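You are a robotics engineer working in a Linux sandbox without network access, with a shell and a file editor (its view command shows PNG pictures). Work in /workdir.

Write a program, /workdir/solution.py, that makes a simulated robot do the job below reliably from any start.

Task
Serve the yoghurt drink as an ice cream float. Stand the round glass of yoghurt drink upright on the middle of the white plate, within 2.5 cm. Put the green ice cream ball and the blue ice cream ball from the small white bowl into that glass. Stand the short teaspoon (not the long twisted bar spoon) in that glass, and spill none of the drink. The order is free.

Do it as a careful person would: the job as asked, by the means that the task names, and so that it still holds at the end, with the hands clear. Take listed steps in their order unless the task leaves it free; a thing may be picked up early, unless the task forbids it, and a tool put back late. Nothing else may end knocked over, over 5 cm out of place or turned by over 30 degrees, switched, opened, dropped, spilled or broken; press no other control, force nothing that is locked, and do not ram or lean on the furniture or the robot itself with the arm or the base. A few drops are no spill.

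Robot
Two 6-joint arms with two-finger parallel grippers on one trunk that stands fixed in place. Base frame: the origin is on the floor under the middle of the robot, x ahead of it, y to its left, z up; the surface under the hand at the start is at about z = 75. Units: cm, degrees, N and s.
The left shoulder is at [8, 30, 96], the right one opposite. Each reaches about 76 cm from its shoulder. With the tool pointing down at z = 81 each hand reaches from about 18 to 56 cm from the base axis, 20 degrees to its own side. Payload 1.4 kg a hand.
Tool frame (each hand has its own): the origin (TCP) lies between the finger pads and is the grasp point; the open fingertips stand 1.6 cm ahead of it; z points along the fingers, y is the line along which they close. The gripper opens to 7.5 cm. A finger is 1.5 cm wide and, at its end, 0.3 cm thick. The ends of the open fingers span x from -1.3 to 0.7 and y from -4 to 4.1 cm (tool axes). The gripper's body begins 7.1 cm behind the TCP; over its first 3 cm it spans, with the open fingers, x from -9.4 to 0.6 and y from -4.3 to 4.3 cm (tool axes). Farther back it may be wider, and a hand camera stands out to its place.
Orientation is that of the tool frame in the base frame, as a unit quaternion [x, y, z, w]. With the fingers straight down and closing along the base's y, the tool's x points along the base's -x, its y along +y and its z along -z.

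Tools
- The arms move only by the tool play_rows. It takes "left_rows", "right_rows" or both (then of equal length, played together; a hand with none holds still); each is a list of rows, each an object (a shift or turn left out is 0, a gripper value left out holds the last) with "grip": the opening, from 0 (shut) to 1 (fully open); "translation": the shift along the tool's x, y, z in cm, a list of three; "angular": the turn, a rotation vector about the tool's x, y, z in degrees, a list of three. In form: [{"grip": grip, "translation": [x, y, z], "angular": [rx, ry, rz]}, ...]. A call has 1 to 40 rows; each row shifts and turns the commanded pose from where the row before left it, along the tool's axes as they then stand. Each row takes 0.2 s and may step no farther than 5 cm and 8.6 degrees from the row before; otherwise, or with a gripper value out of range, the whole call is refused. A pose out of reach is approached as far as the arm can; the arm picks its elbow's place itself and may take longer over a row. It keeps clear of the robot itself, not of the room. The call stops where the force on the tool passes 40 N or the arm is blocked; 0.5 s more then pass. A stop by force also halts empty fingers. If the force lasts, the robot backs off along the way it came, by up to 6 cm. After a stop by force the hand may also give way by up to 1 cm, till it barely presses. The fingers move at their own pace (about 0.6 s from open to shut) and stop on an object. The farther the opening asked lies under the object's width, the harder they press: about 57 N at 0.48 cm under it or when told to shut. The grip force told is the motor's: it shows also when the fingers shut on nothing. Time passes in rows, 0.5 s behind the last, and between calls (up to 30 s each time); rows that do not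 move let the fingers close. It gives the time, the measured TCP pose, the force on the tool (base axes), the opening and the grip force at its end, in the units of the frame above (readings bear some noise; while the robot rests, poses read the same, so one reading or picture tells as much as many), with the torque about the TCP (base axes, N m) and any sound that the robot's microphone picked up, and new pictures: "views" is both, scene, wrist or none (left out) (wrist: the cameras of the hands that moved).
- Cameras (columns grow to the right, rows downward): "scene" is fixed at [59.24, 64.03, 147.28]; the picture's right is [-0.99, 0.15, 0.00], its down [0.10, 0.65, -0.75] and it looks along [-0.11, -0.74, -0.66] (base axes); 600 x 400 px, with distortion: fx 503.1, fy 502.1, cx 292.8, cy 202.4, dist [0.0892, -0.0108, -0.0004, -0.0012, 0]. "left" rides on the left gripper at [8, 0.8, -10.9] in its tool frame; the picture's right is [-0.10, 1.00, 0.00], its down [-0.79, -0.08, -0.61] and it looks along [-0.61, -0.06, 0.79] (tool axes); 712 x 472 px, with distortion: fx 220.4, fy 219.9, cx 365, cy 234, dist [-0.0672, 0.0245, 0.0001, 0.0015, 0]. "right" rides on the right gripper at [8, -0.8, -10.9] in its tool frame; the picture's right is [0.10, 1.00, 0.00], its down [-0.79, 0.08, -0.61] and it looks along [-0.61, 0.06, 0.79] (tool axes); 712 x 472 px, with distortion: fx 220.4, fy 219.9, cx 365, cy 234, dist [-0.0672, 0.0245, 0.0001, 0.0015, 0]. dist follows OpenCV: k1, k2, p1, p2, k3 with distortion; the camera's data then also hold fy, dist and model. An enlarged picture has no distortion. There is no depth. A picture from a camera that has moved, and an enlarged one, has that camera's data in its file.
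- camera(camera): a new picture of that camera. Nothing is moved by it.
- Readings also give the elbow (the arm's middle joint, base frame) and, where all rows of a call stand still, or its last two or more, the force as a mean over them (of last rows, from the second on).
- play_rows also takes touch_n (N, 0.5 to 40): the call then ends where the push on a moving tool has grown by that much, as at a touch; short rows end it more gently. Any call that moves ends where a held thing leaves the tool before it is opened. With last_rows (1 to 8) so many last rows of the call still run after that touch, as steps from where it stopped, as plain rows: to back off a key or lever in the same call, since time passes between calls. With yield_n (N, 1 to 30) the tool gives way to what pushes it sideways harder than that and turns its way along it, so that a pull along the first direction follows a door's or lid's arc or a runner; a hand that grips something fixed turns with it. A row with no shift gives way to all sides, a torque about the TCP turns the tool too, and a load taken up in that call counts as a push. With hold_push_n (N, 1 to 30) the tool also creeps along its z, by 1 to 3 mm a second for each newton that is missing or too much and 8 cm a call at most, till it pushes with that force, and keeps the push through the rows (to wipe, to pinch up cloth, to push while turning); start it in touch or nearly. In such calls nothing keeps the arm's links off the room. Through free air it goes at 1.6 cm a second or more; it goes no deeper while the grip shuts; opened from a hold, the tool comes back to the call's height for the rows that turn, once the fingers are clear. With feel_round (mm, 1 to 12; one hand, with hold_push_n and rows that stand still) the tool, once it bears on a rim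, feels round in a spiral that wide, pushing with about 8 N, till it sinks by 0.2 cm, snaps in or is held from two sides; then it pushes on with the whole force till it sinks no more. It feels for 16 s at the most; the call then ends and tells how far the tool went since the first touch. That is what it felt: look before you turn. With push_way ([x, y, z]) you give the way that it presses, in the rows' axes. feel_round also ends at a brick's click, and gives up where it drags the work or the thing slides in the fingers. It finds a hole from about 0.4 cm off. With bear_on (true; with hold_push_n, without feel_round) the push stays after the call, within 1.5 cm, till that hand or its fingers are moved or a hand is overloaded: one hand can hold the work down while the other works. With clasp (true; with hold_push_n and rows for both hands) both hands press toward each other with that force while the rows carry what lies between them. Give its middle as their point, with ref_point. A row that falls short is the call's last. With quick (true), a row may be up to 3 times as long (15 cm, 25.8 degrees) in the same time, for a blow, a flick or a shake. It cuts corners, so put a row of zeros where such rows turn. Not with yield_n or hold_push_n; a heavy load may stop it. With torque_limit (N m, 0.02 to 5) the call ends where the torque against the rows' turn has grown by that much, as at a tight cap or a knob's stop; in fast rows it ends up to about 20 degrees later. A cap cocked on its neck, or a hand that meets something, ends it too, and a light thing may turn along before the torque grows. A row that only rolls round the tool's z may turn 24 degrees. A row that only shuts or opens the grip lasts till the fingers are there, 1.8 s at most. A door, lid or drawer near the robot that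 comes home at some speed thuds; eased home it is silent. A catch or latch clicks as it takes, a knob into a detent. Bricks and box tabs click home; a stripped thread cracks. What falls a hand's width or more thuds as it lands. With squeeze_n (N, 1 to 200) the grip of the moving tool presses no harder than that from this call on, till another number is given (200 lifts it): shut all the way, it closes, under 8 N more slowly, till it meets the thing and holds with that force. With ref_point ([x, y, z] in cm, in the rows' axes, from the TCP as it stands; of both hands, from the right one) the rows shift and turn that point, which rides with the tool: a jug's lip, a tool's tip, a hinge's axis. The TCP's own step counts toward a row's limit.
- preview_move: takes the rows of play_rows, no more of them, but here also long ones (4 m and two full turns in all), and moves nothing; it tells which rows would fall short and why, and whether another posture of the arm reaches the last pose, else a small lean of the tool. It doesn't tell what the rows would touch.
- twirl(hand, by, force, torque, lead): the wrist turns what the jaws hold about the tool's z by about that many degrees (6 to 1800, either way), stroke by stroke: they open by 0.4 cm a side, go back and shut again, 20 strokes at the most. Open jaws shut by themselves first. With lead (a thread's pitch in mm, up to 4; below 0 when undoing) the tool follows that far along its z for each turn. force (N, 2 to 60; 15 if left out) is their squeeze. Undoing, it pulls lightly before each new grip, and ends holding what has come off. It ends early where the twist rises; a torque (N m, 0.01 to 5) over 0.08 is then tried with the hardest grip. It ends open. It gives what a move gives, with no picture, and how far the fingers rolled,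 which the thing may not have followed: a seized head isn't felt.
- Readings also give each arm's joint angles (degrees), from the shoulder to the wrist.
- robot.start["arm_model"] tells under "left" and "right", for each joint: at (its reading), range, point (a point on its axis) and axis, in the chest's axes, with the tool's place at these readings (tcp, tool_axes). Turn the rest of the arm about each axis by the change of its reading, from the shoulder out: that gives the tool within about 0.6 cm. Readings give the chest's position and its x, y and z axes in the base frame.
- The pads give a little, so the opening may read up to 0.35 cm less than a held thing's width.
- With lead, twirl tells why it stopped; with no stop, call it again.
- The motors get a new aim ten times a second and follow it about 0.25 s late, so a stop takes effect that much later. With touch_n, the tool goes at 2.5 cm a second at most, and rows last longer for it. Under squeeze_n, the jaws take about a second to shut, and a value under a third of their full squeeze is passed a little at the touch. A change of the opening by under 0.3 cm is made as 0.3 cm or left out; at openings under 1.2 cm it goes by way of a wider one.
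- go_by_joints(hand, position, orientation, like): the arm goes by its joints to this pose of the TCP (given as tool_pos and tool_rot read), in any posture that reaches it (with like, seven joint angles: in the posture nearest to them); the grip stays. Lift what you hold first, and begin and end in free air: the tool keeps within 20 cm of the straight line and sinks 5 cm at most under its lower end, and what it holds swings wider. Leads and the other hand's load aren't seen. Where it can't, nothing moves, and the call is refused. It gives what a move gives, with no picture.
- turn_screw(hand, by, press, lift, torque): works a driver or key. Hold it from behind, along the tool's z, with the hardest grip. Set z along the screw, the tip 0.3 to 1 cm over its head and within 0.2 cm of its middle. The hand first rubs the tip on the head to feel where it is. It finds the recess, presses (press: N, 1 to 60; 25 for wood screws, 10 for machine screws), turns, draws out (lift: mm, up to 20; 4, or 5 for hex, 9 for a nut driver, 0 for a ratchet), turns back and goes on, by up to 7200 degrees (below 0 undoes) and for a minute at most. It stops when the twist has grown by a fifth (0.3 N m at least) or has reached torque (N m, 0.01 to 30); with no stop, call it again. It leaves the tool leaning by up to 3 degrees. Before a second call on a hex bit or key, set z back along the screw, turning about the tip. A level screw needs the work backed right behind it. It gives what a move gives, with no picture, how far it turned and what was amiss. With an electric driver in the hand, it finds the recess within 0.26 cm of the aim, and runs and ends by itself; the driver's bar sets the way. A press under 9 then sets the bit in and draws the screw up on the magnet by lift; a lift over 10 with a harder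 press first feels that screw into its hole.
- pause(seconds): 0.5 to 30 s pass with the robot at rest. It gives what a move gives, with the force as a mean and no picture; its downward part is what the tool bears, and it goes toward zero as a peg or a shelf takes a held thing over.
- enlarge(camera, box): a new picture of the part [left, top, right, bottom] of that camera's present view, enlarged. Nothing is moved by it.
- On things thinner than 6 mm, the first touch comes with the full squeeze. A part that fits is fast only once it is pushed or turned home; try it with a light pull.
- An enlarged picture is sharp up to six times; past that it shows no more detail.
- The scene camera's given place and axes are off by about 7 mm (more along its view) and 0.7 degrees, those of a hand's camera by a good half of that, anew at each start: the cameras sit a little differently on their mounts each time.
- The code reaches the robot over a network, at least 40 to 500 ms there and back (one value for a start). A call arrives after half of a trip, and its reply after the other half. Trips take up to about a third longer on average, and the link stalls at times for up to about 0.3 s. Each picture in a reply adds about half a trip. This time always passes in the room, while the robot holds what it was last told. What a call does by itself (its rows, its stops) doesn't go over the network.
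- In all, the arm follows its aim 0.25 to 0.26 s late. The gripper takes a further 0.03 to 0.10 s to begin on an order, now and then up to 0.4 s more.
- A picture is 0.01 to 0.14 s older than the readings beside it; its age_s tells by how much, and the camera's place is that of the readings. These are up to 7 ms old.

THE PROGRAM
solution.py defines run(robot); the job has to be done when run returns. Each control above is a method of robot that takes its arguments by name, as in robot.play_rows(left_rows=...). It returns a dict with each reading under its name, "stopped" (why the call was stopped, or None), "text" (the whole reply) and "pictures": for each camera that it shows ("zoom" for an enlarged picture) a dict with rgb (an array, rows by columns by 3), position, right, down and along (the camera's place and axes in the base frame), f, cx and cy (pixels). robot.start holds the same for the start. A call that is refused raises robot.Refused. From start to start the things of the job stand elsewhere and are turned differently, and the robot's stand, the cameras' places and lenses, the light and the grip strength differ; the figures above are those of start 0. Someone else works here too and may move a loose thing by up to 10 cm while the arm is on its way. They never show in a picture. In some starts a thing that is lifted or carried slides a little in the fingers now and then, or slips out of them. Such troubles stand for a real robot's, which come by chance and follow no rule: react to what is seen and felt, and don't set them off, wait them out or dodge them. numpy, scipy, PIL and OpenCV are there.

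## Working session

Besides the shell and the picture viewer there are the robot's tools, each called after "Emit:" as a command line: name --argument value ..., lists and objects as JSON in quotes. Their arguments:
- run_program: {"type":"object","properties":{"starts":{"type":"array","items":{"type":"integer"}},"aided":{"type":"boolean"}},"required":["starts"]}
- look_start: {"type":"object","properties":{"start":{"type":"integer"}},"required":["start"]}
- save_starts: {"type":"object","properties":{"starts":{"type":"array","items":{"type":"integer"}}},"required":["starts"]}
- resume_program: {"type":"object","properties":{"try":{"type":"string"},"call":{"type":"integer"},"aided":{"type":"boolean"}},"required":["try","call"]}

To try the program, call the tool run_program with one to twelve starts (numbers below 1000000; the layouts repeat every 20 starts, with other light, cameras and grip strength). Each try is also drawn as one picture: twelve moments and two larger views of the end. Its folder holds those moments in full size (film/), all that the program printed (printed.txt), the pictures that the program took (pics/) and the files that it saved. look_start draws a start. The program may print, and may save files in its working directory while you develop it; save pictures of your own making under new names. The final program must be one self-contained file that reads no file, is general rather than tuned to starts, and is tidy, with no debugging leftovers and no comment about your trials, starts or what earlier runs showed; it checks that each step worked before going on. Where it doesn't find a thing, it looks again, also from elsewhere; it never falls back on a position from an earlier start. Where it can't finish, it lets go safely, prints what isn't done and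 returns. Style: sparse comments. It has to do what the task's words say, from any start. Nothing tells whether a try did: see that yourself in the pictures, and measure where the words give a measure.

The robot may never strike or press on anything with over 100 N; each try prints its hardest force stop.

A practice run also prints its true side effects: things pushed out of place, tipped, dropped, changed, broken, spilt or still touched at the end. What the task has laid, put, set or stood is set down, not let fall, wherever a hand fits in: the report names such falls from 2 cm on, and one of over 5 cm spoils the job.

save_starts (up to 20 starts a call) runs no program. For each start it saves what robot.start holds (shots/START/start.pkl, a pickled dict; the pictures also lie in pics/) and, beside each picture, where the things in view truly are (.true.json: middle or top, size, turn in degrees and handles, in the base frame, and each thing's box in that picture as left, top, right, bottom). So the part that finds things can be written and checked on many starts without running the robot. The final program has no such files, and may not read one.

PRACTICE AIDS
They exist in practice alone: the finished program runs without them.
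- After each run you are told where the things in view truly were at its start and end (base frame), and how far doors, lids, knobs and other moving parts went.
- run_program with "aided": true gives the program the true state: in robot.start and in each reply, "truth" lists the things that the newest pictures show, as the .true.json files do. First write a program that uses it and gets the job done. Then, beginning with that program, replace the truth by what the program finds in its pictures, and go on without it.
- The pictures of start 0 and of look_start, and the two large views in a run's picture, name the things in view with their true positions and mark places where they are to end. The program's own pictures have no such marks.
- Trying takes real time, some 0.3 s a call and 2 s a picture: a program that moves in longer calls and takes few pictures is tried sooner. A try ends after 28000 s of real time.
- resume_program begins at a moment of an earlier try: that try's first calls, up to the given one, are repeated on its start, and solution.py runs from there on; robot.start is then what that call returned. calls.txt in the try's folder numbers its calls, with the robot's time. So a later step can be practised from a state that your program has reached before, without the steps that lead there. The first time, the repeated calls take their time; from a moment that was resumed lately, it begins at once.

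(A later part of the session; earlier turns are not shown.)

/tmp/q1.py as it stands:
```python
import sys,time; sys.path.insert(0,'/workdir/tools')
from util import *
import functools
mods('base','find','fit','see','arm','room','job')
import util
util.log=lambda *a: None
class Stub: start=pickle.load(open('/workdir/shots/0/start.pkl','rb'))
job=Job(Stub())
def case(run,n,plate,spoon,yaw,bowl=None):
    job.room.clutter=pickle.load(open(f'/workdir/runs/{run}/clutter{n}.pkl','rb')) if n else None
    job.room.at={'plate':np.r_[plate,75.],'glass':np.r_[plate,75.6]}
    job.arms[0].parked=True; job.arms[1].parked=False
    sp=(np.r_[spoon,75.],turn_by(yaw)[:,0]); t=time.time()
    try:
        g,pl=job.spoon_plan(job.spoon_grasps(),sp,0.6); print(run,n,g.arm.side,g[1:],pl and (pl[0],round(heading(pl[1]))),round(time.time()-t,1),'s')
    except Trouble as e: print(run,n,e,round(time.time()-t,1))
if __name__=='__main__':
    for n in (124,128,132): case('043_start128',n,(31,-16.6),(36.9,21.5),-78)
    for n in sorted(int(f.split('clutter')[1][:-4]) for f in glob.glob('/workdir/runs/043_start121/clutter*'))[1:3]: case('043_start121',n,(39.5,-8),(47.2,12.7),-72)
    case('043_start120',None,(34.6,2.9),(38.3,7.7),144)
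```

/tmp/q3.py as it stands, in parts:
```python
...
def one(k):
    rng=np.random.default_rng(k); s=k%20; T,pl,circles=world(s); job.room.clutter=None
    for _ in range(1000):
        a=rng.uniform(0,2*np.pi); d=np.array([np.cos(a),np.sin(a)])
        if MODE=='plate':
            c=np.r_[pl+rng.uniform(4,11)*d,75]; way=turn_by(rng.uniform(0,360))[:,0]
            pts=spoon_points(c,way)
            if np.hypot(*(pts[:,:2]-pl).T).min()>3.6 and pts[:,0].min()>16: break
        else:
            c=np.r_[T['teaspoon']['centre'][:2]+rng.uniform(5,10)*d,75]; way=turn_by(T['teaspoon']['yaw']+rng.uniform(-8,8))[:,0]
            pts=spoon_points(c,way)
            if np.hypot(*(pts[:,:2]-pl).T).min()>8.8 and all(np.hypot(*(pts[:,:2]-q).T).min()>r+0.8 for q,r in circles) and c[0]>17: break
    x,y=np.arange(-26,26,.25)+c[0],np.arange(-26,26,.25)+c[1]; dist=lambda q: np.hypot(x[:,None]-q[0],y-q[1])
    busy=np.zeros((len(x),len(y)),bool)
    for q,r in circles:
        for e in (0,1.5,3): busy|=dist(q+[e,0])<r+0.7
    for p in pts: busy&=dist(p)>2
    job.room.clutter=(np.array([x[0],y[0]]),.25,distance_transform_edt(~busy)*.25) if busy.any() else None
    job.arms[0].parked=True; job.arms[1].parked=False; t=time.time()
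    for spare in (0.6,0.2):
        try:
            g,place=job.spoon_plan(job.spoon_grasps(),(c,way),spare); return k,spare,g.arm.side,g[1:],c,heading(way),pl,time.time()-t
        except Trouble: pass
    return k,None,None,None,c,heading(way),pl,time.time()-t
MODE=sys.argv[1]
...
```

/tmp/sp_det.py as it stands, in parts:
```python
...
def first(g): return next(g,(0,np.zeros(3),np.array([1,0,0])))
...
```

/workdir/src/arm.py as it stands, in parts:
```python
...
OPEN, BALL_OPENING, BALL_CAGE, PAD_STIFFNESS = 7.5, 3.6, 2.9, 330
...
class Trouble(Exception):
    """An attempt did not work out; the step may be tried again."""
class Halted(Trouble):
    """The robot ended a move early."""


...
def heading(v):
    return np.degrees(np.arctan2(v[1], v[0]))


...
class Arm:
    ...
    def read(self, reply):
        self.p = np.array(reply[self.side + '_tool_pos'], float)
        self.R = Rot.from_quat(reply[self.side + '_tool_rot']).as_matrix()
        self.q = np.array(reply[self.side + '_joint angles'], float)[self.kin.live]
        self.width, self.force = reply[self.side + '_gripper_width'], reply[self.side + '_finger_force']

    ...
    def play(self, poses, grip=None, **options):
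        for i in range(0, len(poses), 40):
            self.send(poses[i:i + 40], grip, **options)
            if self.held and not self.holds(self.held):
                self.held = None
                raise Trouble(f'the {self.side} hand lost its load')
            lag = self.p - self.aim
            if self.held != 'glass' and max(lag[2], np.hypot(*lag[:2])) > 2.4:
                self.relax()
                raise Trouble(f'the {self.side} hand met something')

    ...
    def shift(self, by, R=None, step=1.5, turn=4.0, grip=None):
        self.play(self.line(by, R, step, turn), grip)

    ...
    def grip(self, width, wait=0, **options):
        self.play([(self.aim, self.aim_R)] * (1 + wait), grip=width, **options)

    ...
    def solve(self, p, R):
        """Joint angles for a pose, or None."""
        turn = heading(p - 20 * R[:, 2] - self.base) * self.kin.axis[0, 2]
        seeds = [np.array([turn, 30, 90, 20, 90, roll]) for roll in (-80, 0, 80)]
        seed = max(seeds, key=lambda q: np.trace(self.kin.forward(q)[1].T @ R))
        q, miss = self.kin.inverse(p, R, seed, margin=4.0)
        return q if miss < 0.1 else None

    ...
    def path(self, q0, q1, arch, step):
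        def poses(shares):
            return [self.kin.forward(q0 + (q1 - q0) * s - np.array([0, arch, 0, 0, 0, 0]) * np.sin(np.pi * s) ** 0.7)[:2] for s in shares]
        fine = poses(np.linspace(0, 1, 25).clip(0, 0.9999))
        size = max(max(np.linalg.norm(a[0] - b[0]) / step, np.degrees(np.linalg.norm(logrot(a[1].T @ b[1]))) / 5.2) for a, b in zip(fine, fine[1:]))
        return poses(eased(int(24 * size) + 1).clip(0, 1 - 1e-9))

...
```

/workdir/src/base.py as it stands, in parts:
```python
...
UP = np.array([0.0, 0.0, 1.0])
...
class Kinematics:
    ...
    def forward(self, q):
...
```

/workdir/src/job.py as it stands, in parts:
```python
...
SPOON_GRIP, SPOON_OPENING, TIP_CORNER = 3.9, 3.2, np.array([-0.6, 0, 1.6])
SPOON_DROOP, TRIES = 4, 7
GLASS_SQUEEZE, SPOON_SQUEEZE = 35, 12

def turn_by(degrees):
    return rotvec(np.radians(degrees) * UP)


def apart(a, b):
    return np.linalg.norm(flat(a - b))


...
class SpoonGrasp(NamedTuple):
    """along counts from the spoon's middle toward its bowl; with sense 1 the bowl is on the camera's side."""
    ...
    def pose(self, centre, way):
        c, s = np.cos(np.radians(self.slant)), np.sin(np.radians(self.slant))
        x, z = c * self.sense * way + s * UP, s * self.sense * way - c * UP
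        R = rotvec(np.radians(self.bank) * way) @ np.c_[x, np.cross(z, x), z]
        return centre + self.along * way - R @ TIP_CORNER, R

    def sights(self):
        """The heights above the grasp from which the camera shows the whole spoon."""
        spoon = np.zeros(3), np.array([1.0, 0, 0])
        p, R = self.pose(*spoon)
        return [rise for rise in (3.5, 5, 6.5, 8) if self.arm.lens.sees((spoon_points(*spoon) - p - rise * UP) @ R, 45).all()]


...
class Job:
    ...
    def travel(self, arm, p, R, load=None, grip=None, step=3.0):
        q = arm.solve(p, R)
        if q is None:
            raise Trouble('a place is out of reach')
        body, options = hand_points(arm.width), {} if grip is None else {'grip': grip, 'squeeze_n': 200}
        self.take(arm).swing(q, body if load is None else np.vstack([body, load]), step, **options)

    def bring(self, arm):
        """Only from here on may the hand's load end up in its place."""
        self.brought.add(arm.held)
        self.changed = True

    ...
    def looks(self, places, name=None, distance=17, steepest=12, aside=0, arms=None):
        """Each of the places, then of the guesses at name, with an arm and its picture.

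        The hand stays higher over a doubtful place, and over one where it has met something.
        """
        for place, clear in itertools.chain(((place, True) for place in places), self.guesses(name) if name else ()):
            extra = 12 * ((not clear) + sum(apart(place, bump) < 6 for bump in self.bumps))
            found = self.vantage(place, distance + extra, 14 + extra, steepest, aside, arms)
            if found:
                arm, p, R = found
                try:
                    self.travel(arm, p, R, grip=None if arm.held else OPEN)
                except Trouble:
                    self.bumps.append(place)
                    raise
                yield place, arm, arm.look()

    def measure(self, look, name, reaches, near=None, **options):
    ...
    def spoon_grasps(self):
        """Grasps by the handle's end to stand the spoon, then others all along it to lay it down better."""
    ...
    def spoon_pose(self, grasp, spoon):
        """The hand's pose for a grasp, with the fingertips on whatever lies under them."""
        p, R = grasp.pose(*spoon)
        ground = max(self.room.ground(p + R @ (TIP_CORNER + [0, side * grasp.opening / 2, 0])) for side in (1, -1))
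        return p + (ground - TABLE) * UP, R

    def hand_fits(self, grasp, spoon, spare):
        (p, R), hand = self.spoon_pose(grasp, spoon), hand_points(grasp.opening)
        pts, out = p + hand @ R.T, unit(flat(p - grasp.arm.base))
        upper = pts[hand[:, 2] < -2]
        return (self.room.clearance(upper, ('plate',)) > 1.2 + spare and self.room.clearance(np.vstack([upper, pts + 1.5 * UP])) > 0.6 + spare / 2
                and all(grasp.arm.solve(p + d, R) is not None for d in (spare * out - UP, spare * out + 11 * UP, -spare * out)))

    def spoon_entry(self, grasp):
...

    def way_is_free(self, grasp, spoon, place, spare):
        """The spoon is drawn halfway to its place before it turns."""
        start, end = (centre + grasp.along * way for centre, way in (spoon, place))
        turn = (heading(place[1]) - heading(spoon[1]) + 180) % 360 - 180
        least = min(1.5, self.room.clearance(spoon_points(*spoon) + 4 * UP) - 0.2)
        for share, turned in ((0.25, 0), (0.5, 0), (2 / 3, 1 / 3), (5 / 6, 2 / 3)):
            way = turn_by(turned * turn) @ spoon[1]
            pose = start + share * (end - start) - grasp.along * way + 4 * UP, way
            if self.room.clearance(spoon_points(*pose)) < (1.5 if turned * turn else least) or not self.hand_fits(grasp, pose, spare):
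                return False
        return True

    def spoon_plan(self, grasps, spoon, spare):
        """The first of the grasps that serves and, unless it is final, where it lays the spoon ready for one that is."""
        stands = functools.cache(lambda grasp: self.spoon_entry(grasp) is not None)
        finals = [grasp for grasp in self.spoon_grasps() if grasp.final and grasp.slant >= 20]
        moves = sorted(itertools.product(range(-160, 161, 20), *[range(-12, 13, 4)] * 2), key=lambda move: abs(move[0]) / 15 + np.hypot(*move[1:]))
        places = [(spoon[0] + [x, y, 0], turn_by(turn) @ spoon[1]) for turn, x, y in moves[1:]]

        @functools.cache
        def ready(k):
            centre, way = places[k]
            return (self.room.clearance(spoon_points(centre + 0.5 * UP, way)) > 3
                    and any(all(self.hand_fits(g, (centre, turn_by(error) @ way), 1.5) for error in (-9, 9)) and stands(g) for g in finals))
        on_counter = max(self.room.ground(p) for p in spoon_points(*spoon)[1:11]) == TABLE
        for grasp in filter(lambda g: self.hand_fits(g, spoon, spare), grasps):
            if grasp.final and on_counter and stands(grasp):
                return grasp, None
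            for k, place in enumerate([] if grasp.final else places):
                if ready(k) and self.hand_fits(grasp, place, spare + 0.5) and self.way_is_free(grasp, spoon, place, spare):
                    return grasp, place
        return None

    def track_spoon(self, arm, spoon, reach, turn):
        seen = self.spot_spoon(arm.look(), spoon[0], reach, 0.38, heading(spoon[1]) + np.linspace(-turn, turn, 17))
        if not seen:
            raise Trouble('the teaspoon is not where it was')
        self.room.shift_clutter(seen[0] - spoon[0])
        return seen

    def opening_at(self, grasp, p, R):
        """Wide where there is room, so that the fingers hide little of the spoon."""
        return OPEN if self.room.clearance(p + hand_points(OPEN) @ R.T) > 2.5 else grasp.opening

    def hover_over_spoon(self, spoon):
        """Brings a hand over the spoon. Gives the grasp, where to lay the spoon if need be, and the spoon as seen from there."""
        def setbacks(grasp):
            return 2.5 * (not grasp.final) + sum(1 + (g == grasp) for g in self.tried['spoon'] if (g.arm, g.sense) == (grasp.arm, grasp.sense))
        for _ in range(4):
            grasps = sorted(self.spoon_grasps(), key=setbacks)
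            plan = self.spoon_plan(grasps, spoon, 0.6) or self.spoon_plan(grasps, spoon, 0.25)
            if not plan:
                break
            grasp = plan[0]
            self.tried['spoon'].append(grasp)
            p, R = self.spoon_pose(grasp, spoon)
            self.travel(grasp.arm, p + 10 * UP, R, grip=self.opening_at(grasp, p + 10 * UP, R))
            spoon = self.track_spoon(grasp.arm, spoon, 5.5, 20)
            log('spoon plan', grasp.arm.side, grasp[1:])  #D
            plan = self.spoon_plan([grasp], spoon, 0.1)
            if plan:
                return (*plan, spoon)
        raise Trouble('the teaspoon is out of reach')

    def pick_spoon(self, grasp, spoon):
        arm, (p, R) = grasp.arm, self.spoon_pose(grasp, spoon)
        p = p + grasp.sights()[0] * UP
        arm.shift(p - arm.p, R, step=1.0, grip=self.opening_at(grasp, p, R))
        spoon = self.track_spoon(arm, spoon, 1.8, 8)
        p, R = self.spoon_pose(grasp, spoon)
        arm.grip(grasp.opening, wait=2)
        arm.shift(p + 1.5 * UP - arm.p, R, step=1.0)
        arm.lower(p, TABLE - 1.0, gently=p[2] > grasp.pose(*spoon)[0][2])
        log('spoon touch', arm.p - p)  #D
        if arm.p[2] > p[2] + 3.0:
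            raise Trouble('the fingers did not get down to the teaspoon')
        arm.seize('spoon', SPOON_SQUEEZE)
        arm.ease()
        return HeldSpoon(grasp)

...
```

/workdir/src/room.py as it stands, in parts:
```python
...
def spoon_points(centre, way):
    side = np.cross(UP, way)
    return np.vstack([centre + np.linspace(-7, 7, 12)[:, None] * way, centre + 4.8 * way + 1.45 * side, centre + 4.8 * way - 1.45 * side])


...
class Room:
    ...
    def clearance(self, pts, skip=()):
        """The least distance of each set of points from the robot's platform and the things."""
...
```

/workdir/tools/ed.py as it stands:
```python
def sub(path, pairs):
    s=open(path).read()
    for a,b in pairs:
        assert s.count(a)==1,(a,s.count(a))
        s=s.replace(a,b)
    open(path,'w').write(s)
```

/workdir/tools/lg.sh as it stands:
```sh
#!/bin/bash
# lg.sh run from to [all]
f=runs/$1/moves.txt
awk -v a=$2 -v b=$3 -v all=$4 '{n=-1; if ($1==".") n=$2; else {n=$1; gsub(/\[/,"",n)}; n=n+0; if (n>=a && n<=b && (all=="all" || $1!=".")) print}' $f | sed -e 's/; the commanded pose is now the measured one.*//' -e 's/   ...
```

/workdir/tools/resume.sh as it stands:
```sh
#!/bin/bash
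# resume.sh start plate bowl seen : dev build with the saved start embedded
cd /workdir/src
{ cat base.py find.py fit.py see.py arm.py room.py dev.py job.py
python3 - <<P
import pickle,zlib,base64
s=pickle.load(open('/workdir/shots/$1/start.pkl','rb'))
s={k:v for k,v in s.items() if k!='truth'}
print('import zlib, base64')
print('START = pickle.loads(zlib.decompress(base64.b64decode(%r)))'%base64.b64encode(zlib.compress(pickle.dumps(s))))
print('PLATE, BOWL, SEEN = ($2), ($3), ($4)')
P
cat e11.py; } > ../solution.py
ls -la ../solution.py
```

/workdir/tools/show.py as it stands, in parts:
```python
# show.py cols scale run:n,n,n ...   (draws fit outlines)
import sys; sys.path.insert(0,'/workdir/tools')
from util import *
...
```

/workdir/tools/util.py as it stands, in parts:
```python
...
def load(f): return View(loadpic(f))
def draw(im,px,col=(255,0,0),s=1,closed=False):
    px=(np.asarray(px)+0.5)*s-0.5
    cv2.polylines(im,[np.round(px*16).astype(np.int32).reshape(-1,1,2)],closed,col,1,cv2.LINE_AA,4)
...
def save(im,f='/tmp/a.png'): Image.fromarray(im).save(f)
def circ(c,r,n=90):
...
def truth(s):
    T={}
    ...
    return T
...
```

Emit:
resume_program --try "043_start128" --call 120 --aided true

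```text
start 128: the program ran to its end; ended at 436 s after 96 calls; force stops 0; side effects: none; picture: runs/046_start128/film.png
truly, at the start (base frame, cm): round glass middle [70.2, -15.9, 79.6], turned -90.0 degrees; side plate middle [31.1, -16.3, 76.0], turned 92.0 degrees; green ice cream ball middle [33.0, -36.0, 76.7], turned -90.0 degrees; blue ice cream ball middle [35.0, -32.0, 76.7], turned -90.0 degrees; teaspoon middle [29.4, 15.6, 75.7], turned -85.0 degrees; glass top [70.2, -15.9, 75.4], turned -90.0 degrees; paper straw middle [42.2, 43.1, 85.8], turned -84.0 degrees; paper straw middle [43.5, 43.5, 85.8], turned -50.0 degrees; paper straw middle [44.2, 44.1, 85.8], turned -37.0 degrees; paper straw middle [39.5, 48.0, 85.8], turned 145.0 degrees; tall glass middle [44.0, 35.0, 82.5], turned -90.0 degrees; paper straw middle [44.7, 44.9, 85.8], turned -26.0 degrees; paper straw middle [40.2, 48.6, 85.8], turned 134.0 degrees; small bowl middle [34.0, -34.0, 77.3], turned -90.0 degrees; mug middle [42.0, 24.5, 79.7], turned 110.0 degrees; paper straw middle [45.0, 45.7, 85.8], turned -14.0 degrees
truly, at the end (base frame, cm): round glass middle [30.7, -16.3, 80.2], turned -60.0 degrees; side plate middle [31.1, -16.3, 76.0], turned 92.0 degrees; green ice cream ball middle [33.0, -17.3, 78.6], turned 111.0 degrees; blue ice cream ball middle [30.3, -13.9, 78.6], turned 71.0 degrees; teaspoon middle [31.5, -16.9, 82.0], turned 113.0 degrees; glass top [30.7, -16.3, 76.0], turned -60.0 degrees; small bowl middle [33.9, -34.1, 77.3], turned -92.0 degrees; paper straw middle [40.1, 43.8, 85.7], turned -179.0 degrees; paper straw middle [40.5, 45.3, 85.3], turned -166.0 degrees; paper straw middle [40.6, 44.7, 85.4], turned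 -167.0 degrees; paper straw middle [40.8, 44.2, 85.7], turned -179.0 degrees; paper straw middle [43.3, 47.4, 85.3], turned 0.0 degrees; paper straw middle [43.8, 46.9, 85.4], turned -20.0 degrees; pint glass middle [42.0, 46.1, 82.5], turned -89.0 degrees; tall glass middle [44.0, 35.0, 82.5], turned -90.0 degrees; lid middle [58.5, 45.0, 98.1], turned -78.0 degrees
trying again: the left hand met something
trying again: the left hand met something
[]
[96 434s] spent {'play_rows': (75, 891), 'camera': (20, 58), 'enlarge': (1, 4)} 987
```

```bash
cd /workdir; W=190 tools/lg.sh 046_start128 0 62 all | grep -v 'score 0.0' | head -90; ls runs/046_start128 runs/046_start128/pics | head -40; head -5 runs/046_start128/calls.txt
```

```text
 . 1 l n=26 p=[26.52 17.61 91.65] lag=[-0.05 -0.02 0.02] [-0.5 0.2 0.7] F=[-0.2, 0.0, -1.6] w=7.5 0.0 
[2 235s] fit spoon [36.73 21.8 75. ] -78 score 0.75 d=[-0.48 0.6 0.4 ] 4 tcp [26.57 17.59 91.61]
 . 3 l n=6 p=[42.8 19.86 94.25] lag=[-0.21 -0.26 0.71] [-0.3 -0.5 -0.2] F=[-6.9, 0.8, -2.6] w=7.5 0.1 
 . 5 l n=15 p=[37.58 16.9 87.31] lag=[ 0.15 -0.04 0.64] [-0.9 -1. 0.9] F=[-4.4, 3.8, 0.0] w=4.8 0.1 
[6 246s] fit spoon [36.98 21.68 75. ] -80 score 0.79 d=[-0.23 0.48 0.4 ] 2 tcp [37.56 16.94 87.27]
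[6 246s] spoon plan left (4.8, 24, -1, 11, False)
[6 246s] place (array([32.98, 25.68, 75. ]), array([ 0.17, -0.99, 0. ]))
 . 7 l n=8 p=[37.89 16.52 80.57] lag=[ 0.58 -0.3 1.03] [-1.2 -1.3 0.2] F=[0.0, 0.7, 1.5] w=4.8 0.2 
[8 250s] fit spoon [36.8 21.62 75. ] -82 score 0.7 d=[-0.4 0.43 0.4 ] 0 tcp [37.89 16.52 80.54]
 . 9 l n=3 p=[37.88 16.52 80.56] lag=[ 0.57 -0.3 1.02] [-1.2 -1.3 0.2] F=[0.2, 0.1, 1.7] w=4.8 0.0 
 . 10 l n=3 p=[37.12 16.84 78.14] lag=[ 0.57 -0.18 0.99] [-1. -1.1 0.6] F=[-1.9, 2.9, 3.0] w=4.8 0.0 
 . 11 l n=2 p=[37.1 16.8 77.85] lag=[ 0.56 -0.15 1.1 ] [-0.9 -1. 0.5] F=[-1.7, 2.8, 2.6] w=4.8 0.1 
 . 12 l n=2 p=[37.13 16.77 77.38] lag=[ 0.58 -0.14 1.03] [-1. -1.1 0.4] F=[-2.2, 2.8, 5.1] w=4.8 0.2 
 . 13 l n=2 p=[37.14 16.76 77.37] lag=[ 0.59 -0.12 1.42] [-0.9 -1.2 0.4] F=[-2.6, 1.8, 5.0] w=4.8 0.0 
[13 258s] spoon touch [0.02 0.04 0.7 ]
 . 14 l n=6 p=[37.15 16.71 77.23] lag=[ 0.6 -0.17 1.28] [-0.5 -1.4 -0. ] F=[-1.0, 1.4, 4.0] w=2.79 15.0 
 . 15 l n=6 p=[37.15 16.72 77.23] lag=[ 0.6 -0.16 1.28] [-0.5 -1.3 0. ] F=[-1.2, 0.5, 4.1] w=2.79 14.6 
 . 16 l n=4 p=[36.69 17.1 79.76] lag=[0.14 0.22 0.04] [ 0.5 -0.2 -0.1] F=[0.0, 0.4, -1.6] w=2.79 14.9 
 . 17 l n=2 p=[35.17 18.53 80.03] lag=[ 0.24 -0.19 0.31] [ 0.3 -0.4 0. ] F=[4.1, -4.5, -2.4] w=2.79 14.7 
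 . 18 l n=2 p=[33.39 20.85 80.73] lag=[ 0.16 -0.13 0.36] [ 0.1 -0.3 -0.3] F=[2.3, -2.8, -1.8] w=2.79 14.6 
 . 19 l n=2 p=[33.69 20.65 79.2 ] lag=[ 0.46 -0.33 0.83] [-0.7 -1.4 -0.3] F=[-1.6, 1.4, 2.7] w=2.79 14.7 
 . 20 l n=2 p=[33.65 20.68 78.76] lag=[ 0.56 -0.38 0.79] [-0.7 -1.3 -0.1] F=[-0.2, 0.5, 1.2] w=2.79 15.2 
 . 21 l n=2 p=[33.54 20.73 78.48] lag=[ 0.56 -0.39 0.91] [-0.7 -1.3 -0.1] F=[-0.4, -0.6, 1.3] w=2.79 15.2 
 . 22 l n=2 p=[33.52 20.77 77.95] lag=[ 0.59 -0.39 0.78] [-0.7 -1.3 -0.1] F=[0.5, -1.8, 0.6] w=2.79 14.9 
 . 23 l n=2 p=[33.46 20.77 77.56] lag=[ 0.56 -0.4 0.79] [-0.7 -1.3 -0.1] F=[-1.6, 2.3, 1.7] w=2.79 14.6 
 . 24 l n=2 p=[33.52 20.76 77.18] lag=[ 0.62 -0.41 0.81] [-0.7 -1.4 -0.1] F=[-0.8, -0.5, 2.2] w=2.79 14.5 
 . 25 l n=2 p=[33.52 20.75 77.15] lag=[ 0.65 -0.44 1.18] [-0.7 -1.4 -0. ] F=[-3.4, 1.3, 5.1] w=2.79 14.8 
 . 26 l n=2 p=[33.58 20.84 77.1 ] lag=[ 0.71 -0.35 1.53] [-0.3 -1.6 -0.1] F=[-2.1, 1.3, 7.3] w=2.79 14.7 
 . 27 l n=2 p=[33.53 20.89 77.27] lag=[-0.05 0.05 0.17] [ 0.2 0.3 -0.1] F=[0.9, -0.6, -2.5] w=2.79 14.7 
 . 28 l n=4 p=[33.93 20.69 77.51] lag=[ 0.35 -0.15 0.41] [-0.3 -0.7 -0.2] F=[1.2, -1.2, -1.6] w=4.8 0.1 
 . 29 l n=11 p=[33.76 20.97 87.69] lag=[0.18 0.13 0.1 ] [ 0.3 -0.1 0.1] F=[0.4, 0.0, -2.7] w=4.8 0.0 
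 . 30 l n=16 p=[29.65 26.24 92.12] lag=[0.17 0. 0.49] [ 0. -0.7 -0.5] F=[3.3, -1.6, 1.1] w=7.5 0.2 
[31 287s] fit spoon [33.23 25.8 75. ] -78 score 0.84 d=[-0.17 0.6 0.4 ] 3 tcp [29.67 26.21 92.1 ]
 . 32 l n=4 p=[39.19 24.82 94.05] lag=[-0.47 0.02 0.51] [-0.4 -0.5 0.1] F=[-5.4, 1.7, -1.2] w=7.5 0.0 
 . 34 l n=24 p=[32.6 29.74 87.13] lag=[ 0.21 -0. 0.43] [ 0.2 -0.8 -0.2] F=[-2.6, -1.8, -0.1] w=7.5 0.0 
[35 299s] fit spoon [33.23 25.93 75. ] -80 score 0.83 d=[-0.17 0.73 0.4 ] 0 tcp [32.68 29.72 87.08]
[35 299s] spoon plan left (-3.9, 25, 1, 0, True)
[35 299s] place None
 . 36 l n=7 p=[32.85 29.99 80.33] lag=[0.5 0.08 0.55] [ 0.1 -1. 0.4] F=[0.8, -1.6, 2.1] w=7.5 0.0 
[37 303s] fit spoon [33.42 25.62 75. ] -80 score 0.82 d=[0.02 0.43 0.4 ] 0 tcp [32.91 29.96 80.32]
 . 38 l n=3 p=[32.8 29.97 80.34] lag=[0.45 0.06 0.56] [-0.1 -0.9 0.3] F=[-0.2, -1.7, 1.7] w=3.16 0.0 
 . 39 l n=3 p=[34.85 30.66 79.4 ] lag=[2.54 1.12 1.76] [ 2.2 -6.4 0.5] F=[-5.0, -0.9, 9.6] w=3.16 0.1 ['the left forearm leant on something, up to 12 N']
 . 40 l n=4 p=[35.08 30.62 79.58] lag=[ 0.23 -0.04 0.18] [-0.2 -0.4 0.1] F=[-0.4, 0.2, -1.6] w=3.16 0.0 ['the left forearm leant on something, up to 12 N']
[40 309s] trouble the left hand met something
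 . 41 l n=9 p=[34.81 30.51 87.77] lag=[-0.04 -0.15 -0.05] [-0.5 0.3 -0. ] F=[0.7, -1.0, -2.3] w=3.16 0.0 
 . 42 l n=22 p=[30.07 26.22 91.8 ] lag=[0.14 0.04 0.17] [-0.8 -0.4 0.6] F=[2.1, 0.6, -1.0] w=7.5 0.1 
[43 317s] fit spoon [33.17 25.75 75. ] -78 score 0.85 d=[-0.23 0.55 0.4 ] 3 tcp [30.09 26.21 91.77]
 . 44 l n=4 p=[39.3 24.76 94.05] lag=[-0.3 0.02 0.51] [-0.4 -0.5 0.2] F=[-6.7, 0.2, -2.2] w=7.5 0.0 
 . 46 l n=23 p=[32.92 29.58 87.22] lag=[0.55 0.03 0.51] [ 0.4 -1.1 -0.5] F=[-0.2, -1.2, 1.3] w=7.5 0.1 
[47 329s] fit spoon [33.3 25.75 75. ] -80 score 0.81 d=[-0.1 0.55 0.4 ] 0 tcp [32.95 29.57 87.17]
[47 329s] spoon plan left (-3.9, 20, 1, 0, True)
[47 329s] place None
 . 48 l n=8 p=[36.32 30.86 82.58] lag=[4.21 1.31 2.88] [ 3.5 -10.2 0.4] F=[-4.7, -4.8, 13.4] w=7.44 0.0 ['the left forearm leant on something, up to 14 N']
 . 49 l n=6 p=[36.52 30.86 82.88] lag=[0.2 0. 0.3] [-0.3 -0.7 0.1] F=[-1.3, -1.2, -1.2] w=7.47 0.1 ['the left forearm leant on something, up to 15 N']
[49 335s] trouble the left hand met something
 . 50 l n=6 p=[36.35 30.76 87.73] lag=[ 0.03 -0.1 0.03] [-0.5 -0.2 0.2] F=[0.4, -1.1, -2.1] w=7.5 0.1 
 . 51 l n=22 p=[29.92 26.41 91.7 ] lag=[0.11 0.11 0.07] [-0.6 -0.1 0.6] F=[0.6, 1.0, -1.5] w=7.5 0.1 
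[52 342s] fit spoon [33.17 25.75 75. ] -78 score 0.85 d=[-0.23 0.55 0.4 ] 3 tcp [29.93 26.39 91.67]
 . 53 l n=4 p=[39.52 24.97 94.11] lag=[-0.08 0.23 0.57] [-0.5 -0.3 0.3] F=[-4.6, 0.4, -2.8] w=7.5 0.0 
 . 55 l n=23 p=[32.93 29.45 87.27] lag=[0.53 0.05 0.57] [ 0. -1.4 -0.6] F=[0.1, -1.6, 1.3] w=7.5 0.1 
[56 354s] fit spoon [33.42 25.75 75. ] -80 score 0.81 d=[0.02 0.55 0.4 ] 0 tcp [32.97 29.44 87.25]
[56 354s] spoon plan left (-3.9, 15, 1, 0, True)
[56 354s] place None
 . 57 l n=8 p=[33. 29.37 80.31] lag=[ 0.72 -0.02 0.68] [-0.2 -1.2 0.6] F=[2.3, 2.1, -0.5] w=7.5 0.0 
[58 358s] fit spoon [33.5 25.45 75. ] -80 score 0.81 d=[0.1 0.25 0.4 ] 0 tcp [33.02 29.4 80.25]
 . 59 l n=3 p=[32.86 29.36 80.2 ] lag=[ 0.58 -0.03 0.57] [-0.2 -1.1 0.3] F=[-1.3, -0.1, 1.4] w=3.19 0.0 
 . 60 l n=3 p=[32.93 29.21 78.25] lag=[0.63 0.05 0.62] [-0.1 -1.2 0.1] F=[-0.4, 1.4, 2.3] w=3.19 0.0 
 . 61 l n=2 p=[32.91 29.19 77.86] lag=[0.64 0.08 0.63] [-0.1 -1.3 0.1] F=[-0.8, 1.3, 2.1] w=3.19 0.0 
 . 62 l n=2 p=[32.93 29.05 77.49] lag=[ 0.67 -0.03 0.66] [-0.1 -1.3 -0.1] F=[-0.8, 1.9, 4.1] w=3.19 0.1 
runs/046_start128:
calls.txt
clutter33.pkl
clutter4.pkl
clutter45.pkl
clutter54.pkl
film
film.png
fits.pkl
moves.txt
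pics
printed.txt
solution.py

runs/046_start128/pics:
152_left.json
152_left.png
154_left.json
154_left.png
156_left.json
156_left.png
159_left.json
159_left.png
184_left.json
184_left.png
186_left.json
186_left.png
189_left.json
189_left.png
191_left.json
191_left.png
198_left.json
198_left.png
200_left.json
200_left.png
202_left.json
202_left.png
208_left.json
208_left.png
210_left.json
1 3.7 s play_rows
2 6.5 s play_rows
3 6.8 s camera
4 11.5 s play_rows
5 13.3 s play_rows
```

```bash
cd /workdir; cat > /tmp/q4.py <<'E'
exec(open('/tmp/q1.py').read().split("if __name__")[0])
arm=job.arms[1]
print(arm.kin.range.T, arm.base)
for slant,rise in ((25,3.5),(25,2.4),(25,0),(20,5.5),(20,3.5),(15,0)):
    g=SpoonGrasp(arm,-3.9,slant); p,R=g.pose(np.array([33.4,25.7,75]),turn_by(-80)[:,0]); p=p+rise*UP
    q=arm.solve(p,R); _,_,pts,ax=arm.kin.forward(q); print(slant,rise,q,'\n',pts.round(1).tolist())
E
python3 /tmp/q4.py; grep -l 'leant on' runs/*/moves.txt | tr '\n' ' '; grep -h -o "'the [a-z ]* leant on[^']*'" runs/*/moves.txt | sed 's/up to.*//' | sort | uniq -c
```

```text
[[-148.  -88.    2.  -88.    2. -118.]
 [ 173.  118.  175.   88.  178.  118.]] [ 6.01 30.   91.94]
25 3.5 [-23.02  22.14 133.    30.85  65.68  75.7 ] 
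 [[6.0, 30.0, 91.9], [7.8, 30.8, 96.0], [17.0, 34.7, 120.5], [31.5, 40.8, 100.8], [34.4, 42.1, 93.0], [31.0, 39.1, 90.2]]
25 2.4 [-23.02  24.32 133.46  28.21  65.68  75.7 ] 
 [[6.0, 30.0, 91.9], [7.8, 30.8, 96.0], [17.9, 35.0, 120.1], [31.5, 40.8, 99.7], [34.4, 42.1, 91.9], [31.0, 39.1, 89.1]]
25 0 [-23.02  29.35 134.05  22.59  65.68  75.7 ] 
 [[6.0, 30.0, 91.9], [7.8, 30.8, 96.0], [19.8, 35.8, 119.0], [31.5, 40.8, 97.3], [34.4, 42.1, 89.5], [31.0, 39.1, 86.7]]
20 5.5 [-20.21  15.77 132.61  35.3   70.33  79.16] 
 [[6.0, 30.0, 91.9], [7.9, 30.7, 96.0], [14.6, 33.2, 121.4], [31.5, 39.4, 103.7], [34.7, 40.6, 96.1], [31.2, 38.0, 93.0]]
20 3.5 [-20.21  19.43 133.94  30.32  70.33  79.16] 
 [[6.0, 30.0, 91.9], [7.9, 30.7, 96.0], [16.1, 33.7, 120.9], [31.5, 39.4, 101.7], [34.7, 40.6, 94.1], [31.2, 38.0, 91.0]]
15 0 [-17.18  24.23 136.23  21.45  75.12  82.58] 
 [[6.0, 30.0, 91.9], [7.9, 30.6, 96.0], [18.3, 33.8, 120.1], [31.5, 37.9, 99.0], [35.0, 39.0, 91.5], [31.4, 36.9, 88.2]]
runs/046_start128/moves.txt       4 'the left forearm leant on something, 
```

View /workdir/runs/046_start128/film.png

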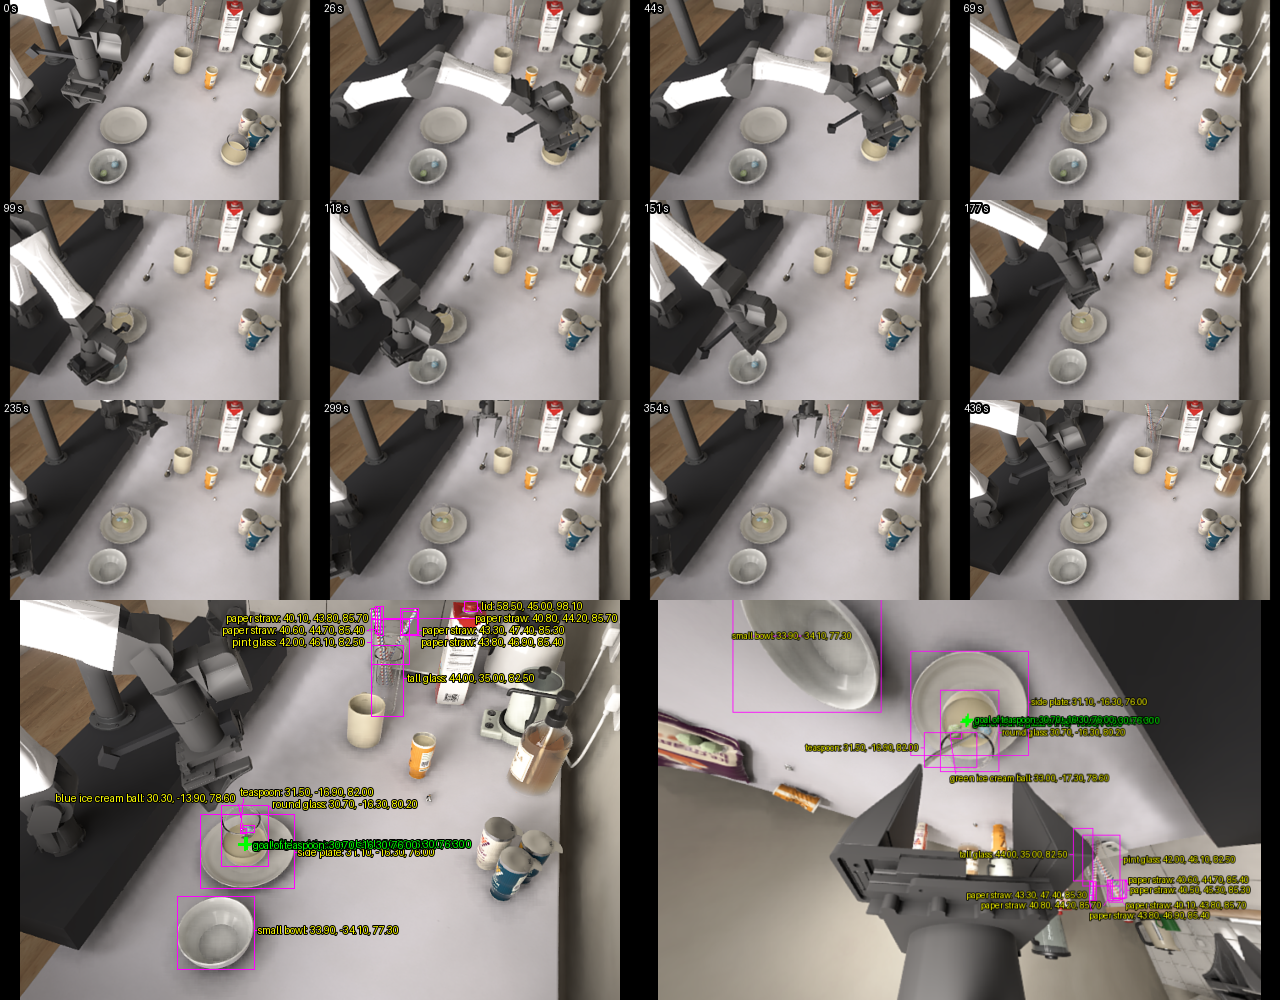

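```bash
cd /workdir; cat > /tmp/q5.py <<'E'
import sys; sys.path.insert(0,'/workdir/tools')
from util import *
ims=[]
for run,s,n in (('046_start128',128,4),('046_start128',128,33),('044_start128',128,140),('044_start121',121,132),('044_start120',120,130),('044_start120',120,162)):
    try: corner,cell,d=pickle.load(open(f'runs/{run}/clutter{n}.pkl','rb'))
    except Exception as e: print(run,n,e); continue
    im=np.repeat(((d>0)*255).astype(np.uint8)[...,None],3,2); im=cv2.resize(im,None,fx=2,fy=2,interpolation=0)
    T=truth(s)
    for name,r in (('mug',4),('tall glass',3.2),('pint glass',4.3),('paper straw',1)):
        if name in T: draw(im,(circ(T[name]['centre'],r)[:,[1,0]]-corner[::-1])/cell*2)
    cv2.putText(im,f'{run} {n} {corner.round()}',(4,14),0,0.45,(0,0,255),1); ims.append(im[:416,:416])
while len(ims)%3: ims.append(ims[0]*0)
a=np.vstack([np.hstack(ims[i:i+3]) for i in range(0,len(ims),3)])
P=sorted(glob.glob('runs/046_start128/pics/*.png')); print([os.path.basename(p) for p in P])
b=np.hstack([cv2.resize(np.array(Image.open(p).convert('RGB')),(624,414)) for p in P if os.path.basename(p)[:3] in ('184','186')])
save(np.vstack([a,b]))
E
python3 /tmp/q5.py
```

```text
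['152_left.png', '154_left.png', '156_left.png', '159_left.png', '184_left.png', '186_left.png', '189_left.png', '191_left.png', '198_left.png', '200_left.png', '202_left.png', '208_left.png', '210_left.png', '213_left.png', '215_left.png', '231_left.png', '234_left.png', '243_left.png', '246_left.png', '255_right.png', '256_zoom.png']
```

View /tmp/a.png

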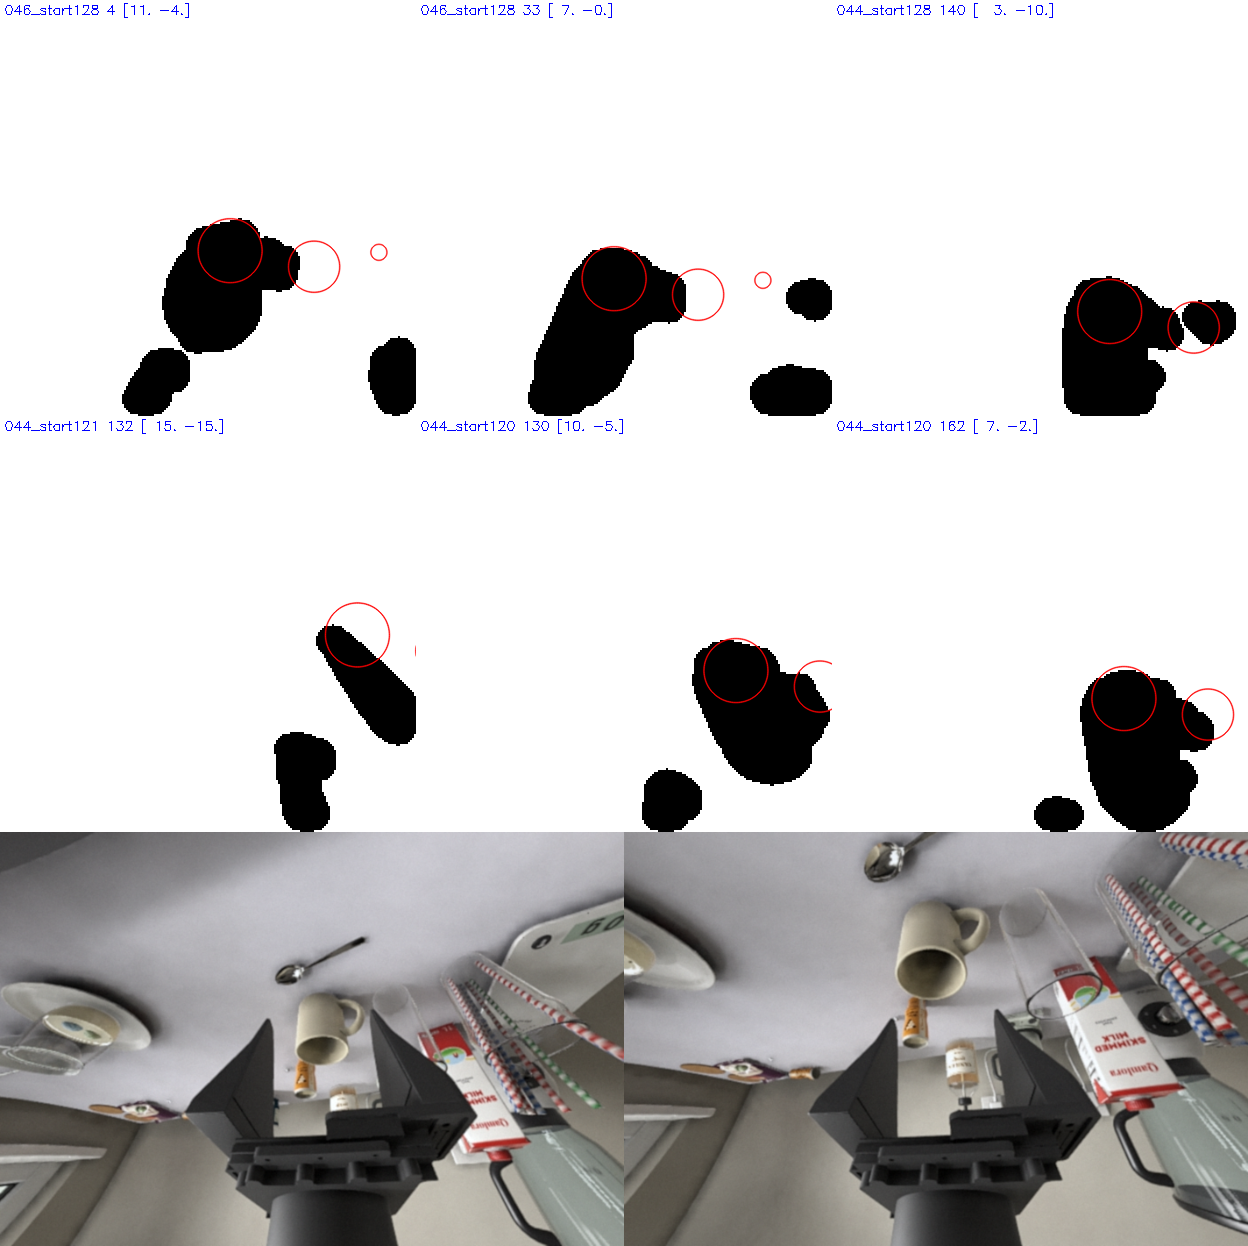

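```bash
cd /workdir; python3 - <<'E'
import sys; sys.path.insert(0,'tools')
from ed import sub
sub('src/arm.py',[('''    """The robot ended a move early."""''','''    """A move ended short of its aim."""'''),
("raise Trouble(f'the {self.side} hand met something')","raise Halted(f'the {self.side} hand met something')")])
sub('src/job.py',[
("SPOON_DROOP, TRIES = 4, 7\n","SPOON_DROOP, WRIST, TRIES = 4, np.array([-4.5, 0, -17]), 7\n"),
("""    def bring(self, arm):
""","""    @contextlib.contextmanager
    def minding(self, place):
        \"\"\"Notes the place if the arm meets something about there.\"\"\"
        try:
            yield
        except Halted:
            self.bumps.append(place)
            raise

    def bring(self, arm):
"""),
("""                try:
                    self.travel(arm, p, R, grip=None if arm.held else OPEN)
                except Trouble:
                    self.bumps.append(place)
                    raise
""","""                with self.minding(place):
                    self.travel(arm, p, R, grip=None if arm.held else OPEN)
"""),
("""        return (self.room.clearance(upper, ('plate',)) > 1.2 + spare and self.room.clearance(np.vstack([upper, pts + 1.5 * UP])) > 0.6 + spare / 2
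""","""        return (self.room.clearance(upper, ('plate',)) > 1.2 + spare and self.room.clearance(np.vstack([upper, pts + 1.5 * UP])) > 0.6 + spare / 2
                and all(apart(p + R @ WRIST, bump) > 5 for bump in self.bumps)
"""),
("""        moves = sorted(itertools.product(range(-160, 161, 20), *[range(-12, 13, 4)] * 2), key=lambda move: abs(move[0]) / 15 + np.hypot(*move[1:]))
        places = [(spoon[0] + [x, y, 0], turn_by(turn) @ spoon[1]) for turn, x, y in moves[1:]]

        @functools.cache
        def ready(k):
            centre, way = places[k]
            return (self.room.clearance(spoon_points(centre + 0.5 * UP, way)) > 3
                    and any(all(self.hand_fits(g, (centre, turn_by(error) @ way), 1.5) for error in (-9, 9)) and stands(g) for g in finals))
""","""        places = self.spoon_places(spoon)

        @functools.cache
        def ready(k):
            centre, way = places[k]
            return any(all(self.hand_fits(g, (centre, turn_by(error) @ way), 1.5) for error in (-9, 9)) and stands(g) for g in finals)
"""),
("""    def way_is_free(self""","""    def spoon_places(self, spoon):
        \"\"\"Free places round the spoon, the nearest and roomiest first.\"\"\"
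        choices = []
        for turn, x, y in itertools.product(range(-160, 161, 20), *[range(-12, 13, 4)] * 2):
            place = spoon[0] + [x, y, 0], turn_by(turn) @ spoon[1]
            pts = spoon_points(*place) + 0.5 * UP
            if (turn or x or y) and self.room.clearance(pts) > 3:
                choices.append((abs(turn) / 15 + np.hypot(x, y) - 1.5 * min(self.room.clearance(pts, self.room.at), 8), place))
        return [place for _, place in sorted(choices, key=lambda choice: choice[0])]

    def way_is_free(self"""),
("""            self.travel(grasp.arm, p + 10 * UP, R, grip=self.opening_at(grasp, p + 10 * UP, R))
""","""            with self.minding(p + R @ WRIST):
                self.travel(grasp.arm, p + 10 * UP, R, grip=self.opening_at(grasp, p + 10 * UP, R))
"""),
("""        p = p + grasp.sights()[0] * UP
        arm.shift(p - arm.p, R, step=1.0, grip=self.opening_at(grasp, p, R))
        spoon = self.track_spoon(arm, spoon, 1.8, 8)
        p, R = self.spoon_pose(grasp, spoon)
        arm.grip(grasp.opening, wait=2)
        arm.shift(p + 1.5 * UP - arm.p, R, step=1.0)
""","""        with self.minding(p + R @ WRIST):
            p = p + grasp.sights()[0] * UP
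            arm.shift(p - arm.p, R, step=1.0, grip=self.opening_at(grasp, p, R))
            spoon = self.track_spoon(arm, spoon, 1.8, 8)
            p, R = self.spoon_pose(grasp, spoon)
            arm.grip(grasp.opening, wait=2)
            arm.shift(p + 1.5 * UP - arm.p, R, step=1.0)
""")])
E
grep -n "Halted" src/arm.py src/job.py; sed -i 's/        try:\n            g,pl=job/XX/' /tmp/q1.py; python3 - <<'E'
import re
s=open('/tmp/q3.py').read()
s=s.replace("""        try:
            g,place=job.spoon_plan(job.spoon_grasps(),(c,way),spare); return k,spare,g.arm.side,g[1:],c,heading(way),pl,time.time()-t
        except Trouble: pass""","""        plan=job.spoon_plan(job.spoon_grasps(),(c,way),spare)
        if plan: g=plan[0]; return k,spare,g.arm.side,g[1:],c,heading(way),pl,time.time()-t""").replace("(0.6,0.2)","(0.6,0.25)")
open('/tmp/q3.py','w').write(s)
E
python3 /tmp/q3.py move 60; tools/resume.sh 120 "34.6,2.8" "34,-24" "30.7,11.3"
```

```text
src/arm.py:13:class Halted(Trouble):
src/arm.py:99:        raise Halted(f'the {self.side} arm halted: {why}')
src/arm.py:110:                raise Halted(f'the {self.side} hand met something')
src/arm.py:134:        with contextlib.suppress(Halted):
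src/arm.py:144:        with contextlib.suppress(Halted):
src/arm.py:154:            with contextlib.suppress(Halted):
src/job.py:142:        except Halted:
Counter({(0.6, -1): 35, (0.6, 'final'): 20, (0.6, -5.5): 2, (0.25, 1.5): 1, (None, None): 1, (0.6, 4.8): 1}) time [ 0.69  2.92 27.45]
47 [51.52 19.57] -64 plate [41.7 -7. ] 27
-rw-r--r-- 1 agent agent 2243955 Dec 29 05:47 ../solution.py
```

Emit:
resume_program --try "043_start120" --call 186 --aided true

```text
start 120: the program ran to its end; ended at 397 s after 28 calls; force stops 0; side effects: none; picture: runs/047_start120/film.png
truly, at the start (base frame, cm): round glass middle [70.2, -5.9, 79.6], turned -90.0 degrees; side plate middle [34.6, 2.8, 76.0], turned 99.0 degrees; green ice cream ball middle [33.0, -26.0, 76.7], turned -90.0 degrees; blue ice cream ball middle [35.0, -22.0, 76.7], turned -90.0 degrees; teaspoon middle [36.2, 20.2, 75.7], turned 24.0 degrees; glass top [70.2, -5.9, 75.4], turned -90.0 degrees; mug middle [42.0, 34.5, 79.7], turned 110.0 degrees; small bowl middle [34.0, -24.0, 77.3], turned -90.0 degrees; tall glass middle [44.0, 45.0, 82.5], turned -90.0 degrees; paper straw middle [42.3, 53.1, 85.8], turned -84.0 degrees; paper straw middle [43.5, 53.5, 85.8], turned -50.0 degrees; paper straw middle [44.3, 54.1, 85.8], turned -37.0 degrees; paper straw middle [44.7, 54.8, 85.8], turned -26.0 degrees; paper straw middle [39.5, 58.0, 85.8], turned 145.0 degrees; paper straw middle [45.0, 55.7, 85.8], turned -14.0 degrees; paper straw middle [40.2, 58.6, 85.8], turned 134.0 degrees
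truly, at the end (base frame, cm): round glass middle [34.2, 3.0, 80.2], turned -63.0 degrees; side plate middle [34.6, 2.8, 76.0], turned 99.0 degrees; green ice cream ball middle [35.6, 1.5, 78.6], turned -129.0 degrees; blue ice cream ball middle [34.5, 4.1, 78.6], turned -125.0 degrees; teaspoon middle [38.6, 7.1, 77.0], turned 145.0 degrees; glass top [34.2, 3.0, 76.0], turned -63.0 degrees; opened yoghurt bottle middle [56.5, 25.0, 79.9], turned 80.0 degrees; crumpled foil lid middle [60.1, 18.2, 75.3], turned -38.0 degrees; foil lid of the white yoghurt bottle middle [72.9, 6.0, 84.6]; bar spoon middle [38.0, -50.0, 75.4], turned -90.0 degrees; white yoghurt bottle middle [72.6, 5.9, 79.9], turned 110.0 degrees; mug middle [42.0, 34.5, 79.7], turned 110.0 degrees; small bowl middle [34.0, -23.9, 77.3], turned -89.0 degrees; foil lid of the dark blue yoghurt bottle middle [75.9, 0.2, 84.6]; dark blue yoghurt bottle middle [75.6, 0.2, 79.9], turned 99.0 degrees; foil lid of the frosted yoghurt bottle middle [78.9, 4.9, 84.6]
truly, parts that move: syrup pump slides from 0 (shut) to 13 (open) mm: -0 at the start, -0 to -0 on the way, -0 at the end
trying again: the teaspoon is out of reach
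trying again: the teaspoon is out of reach
trying again: the teaspoon is out of reach
trying again: the teaspoon is out of reach
trying again: the teaspoon is out of reach
trying again: the teaspoon is out of reach
trying again: the teaspoon is out of reach
['spoon']
[28 397s] spent {'play_rows': (14, 257), 'camera': (14, 21)} 363
```

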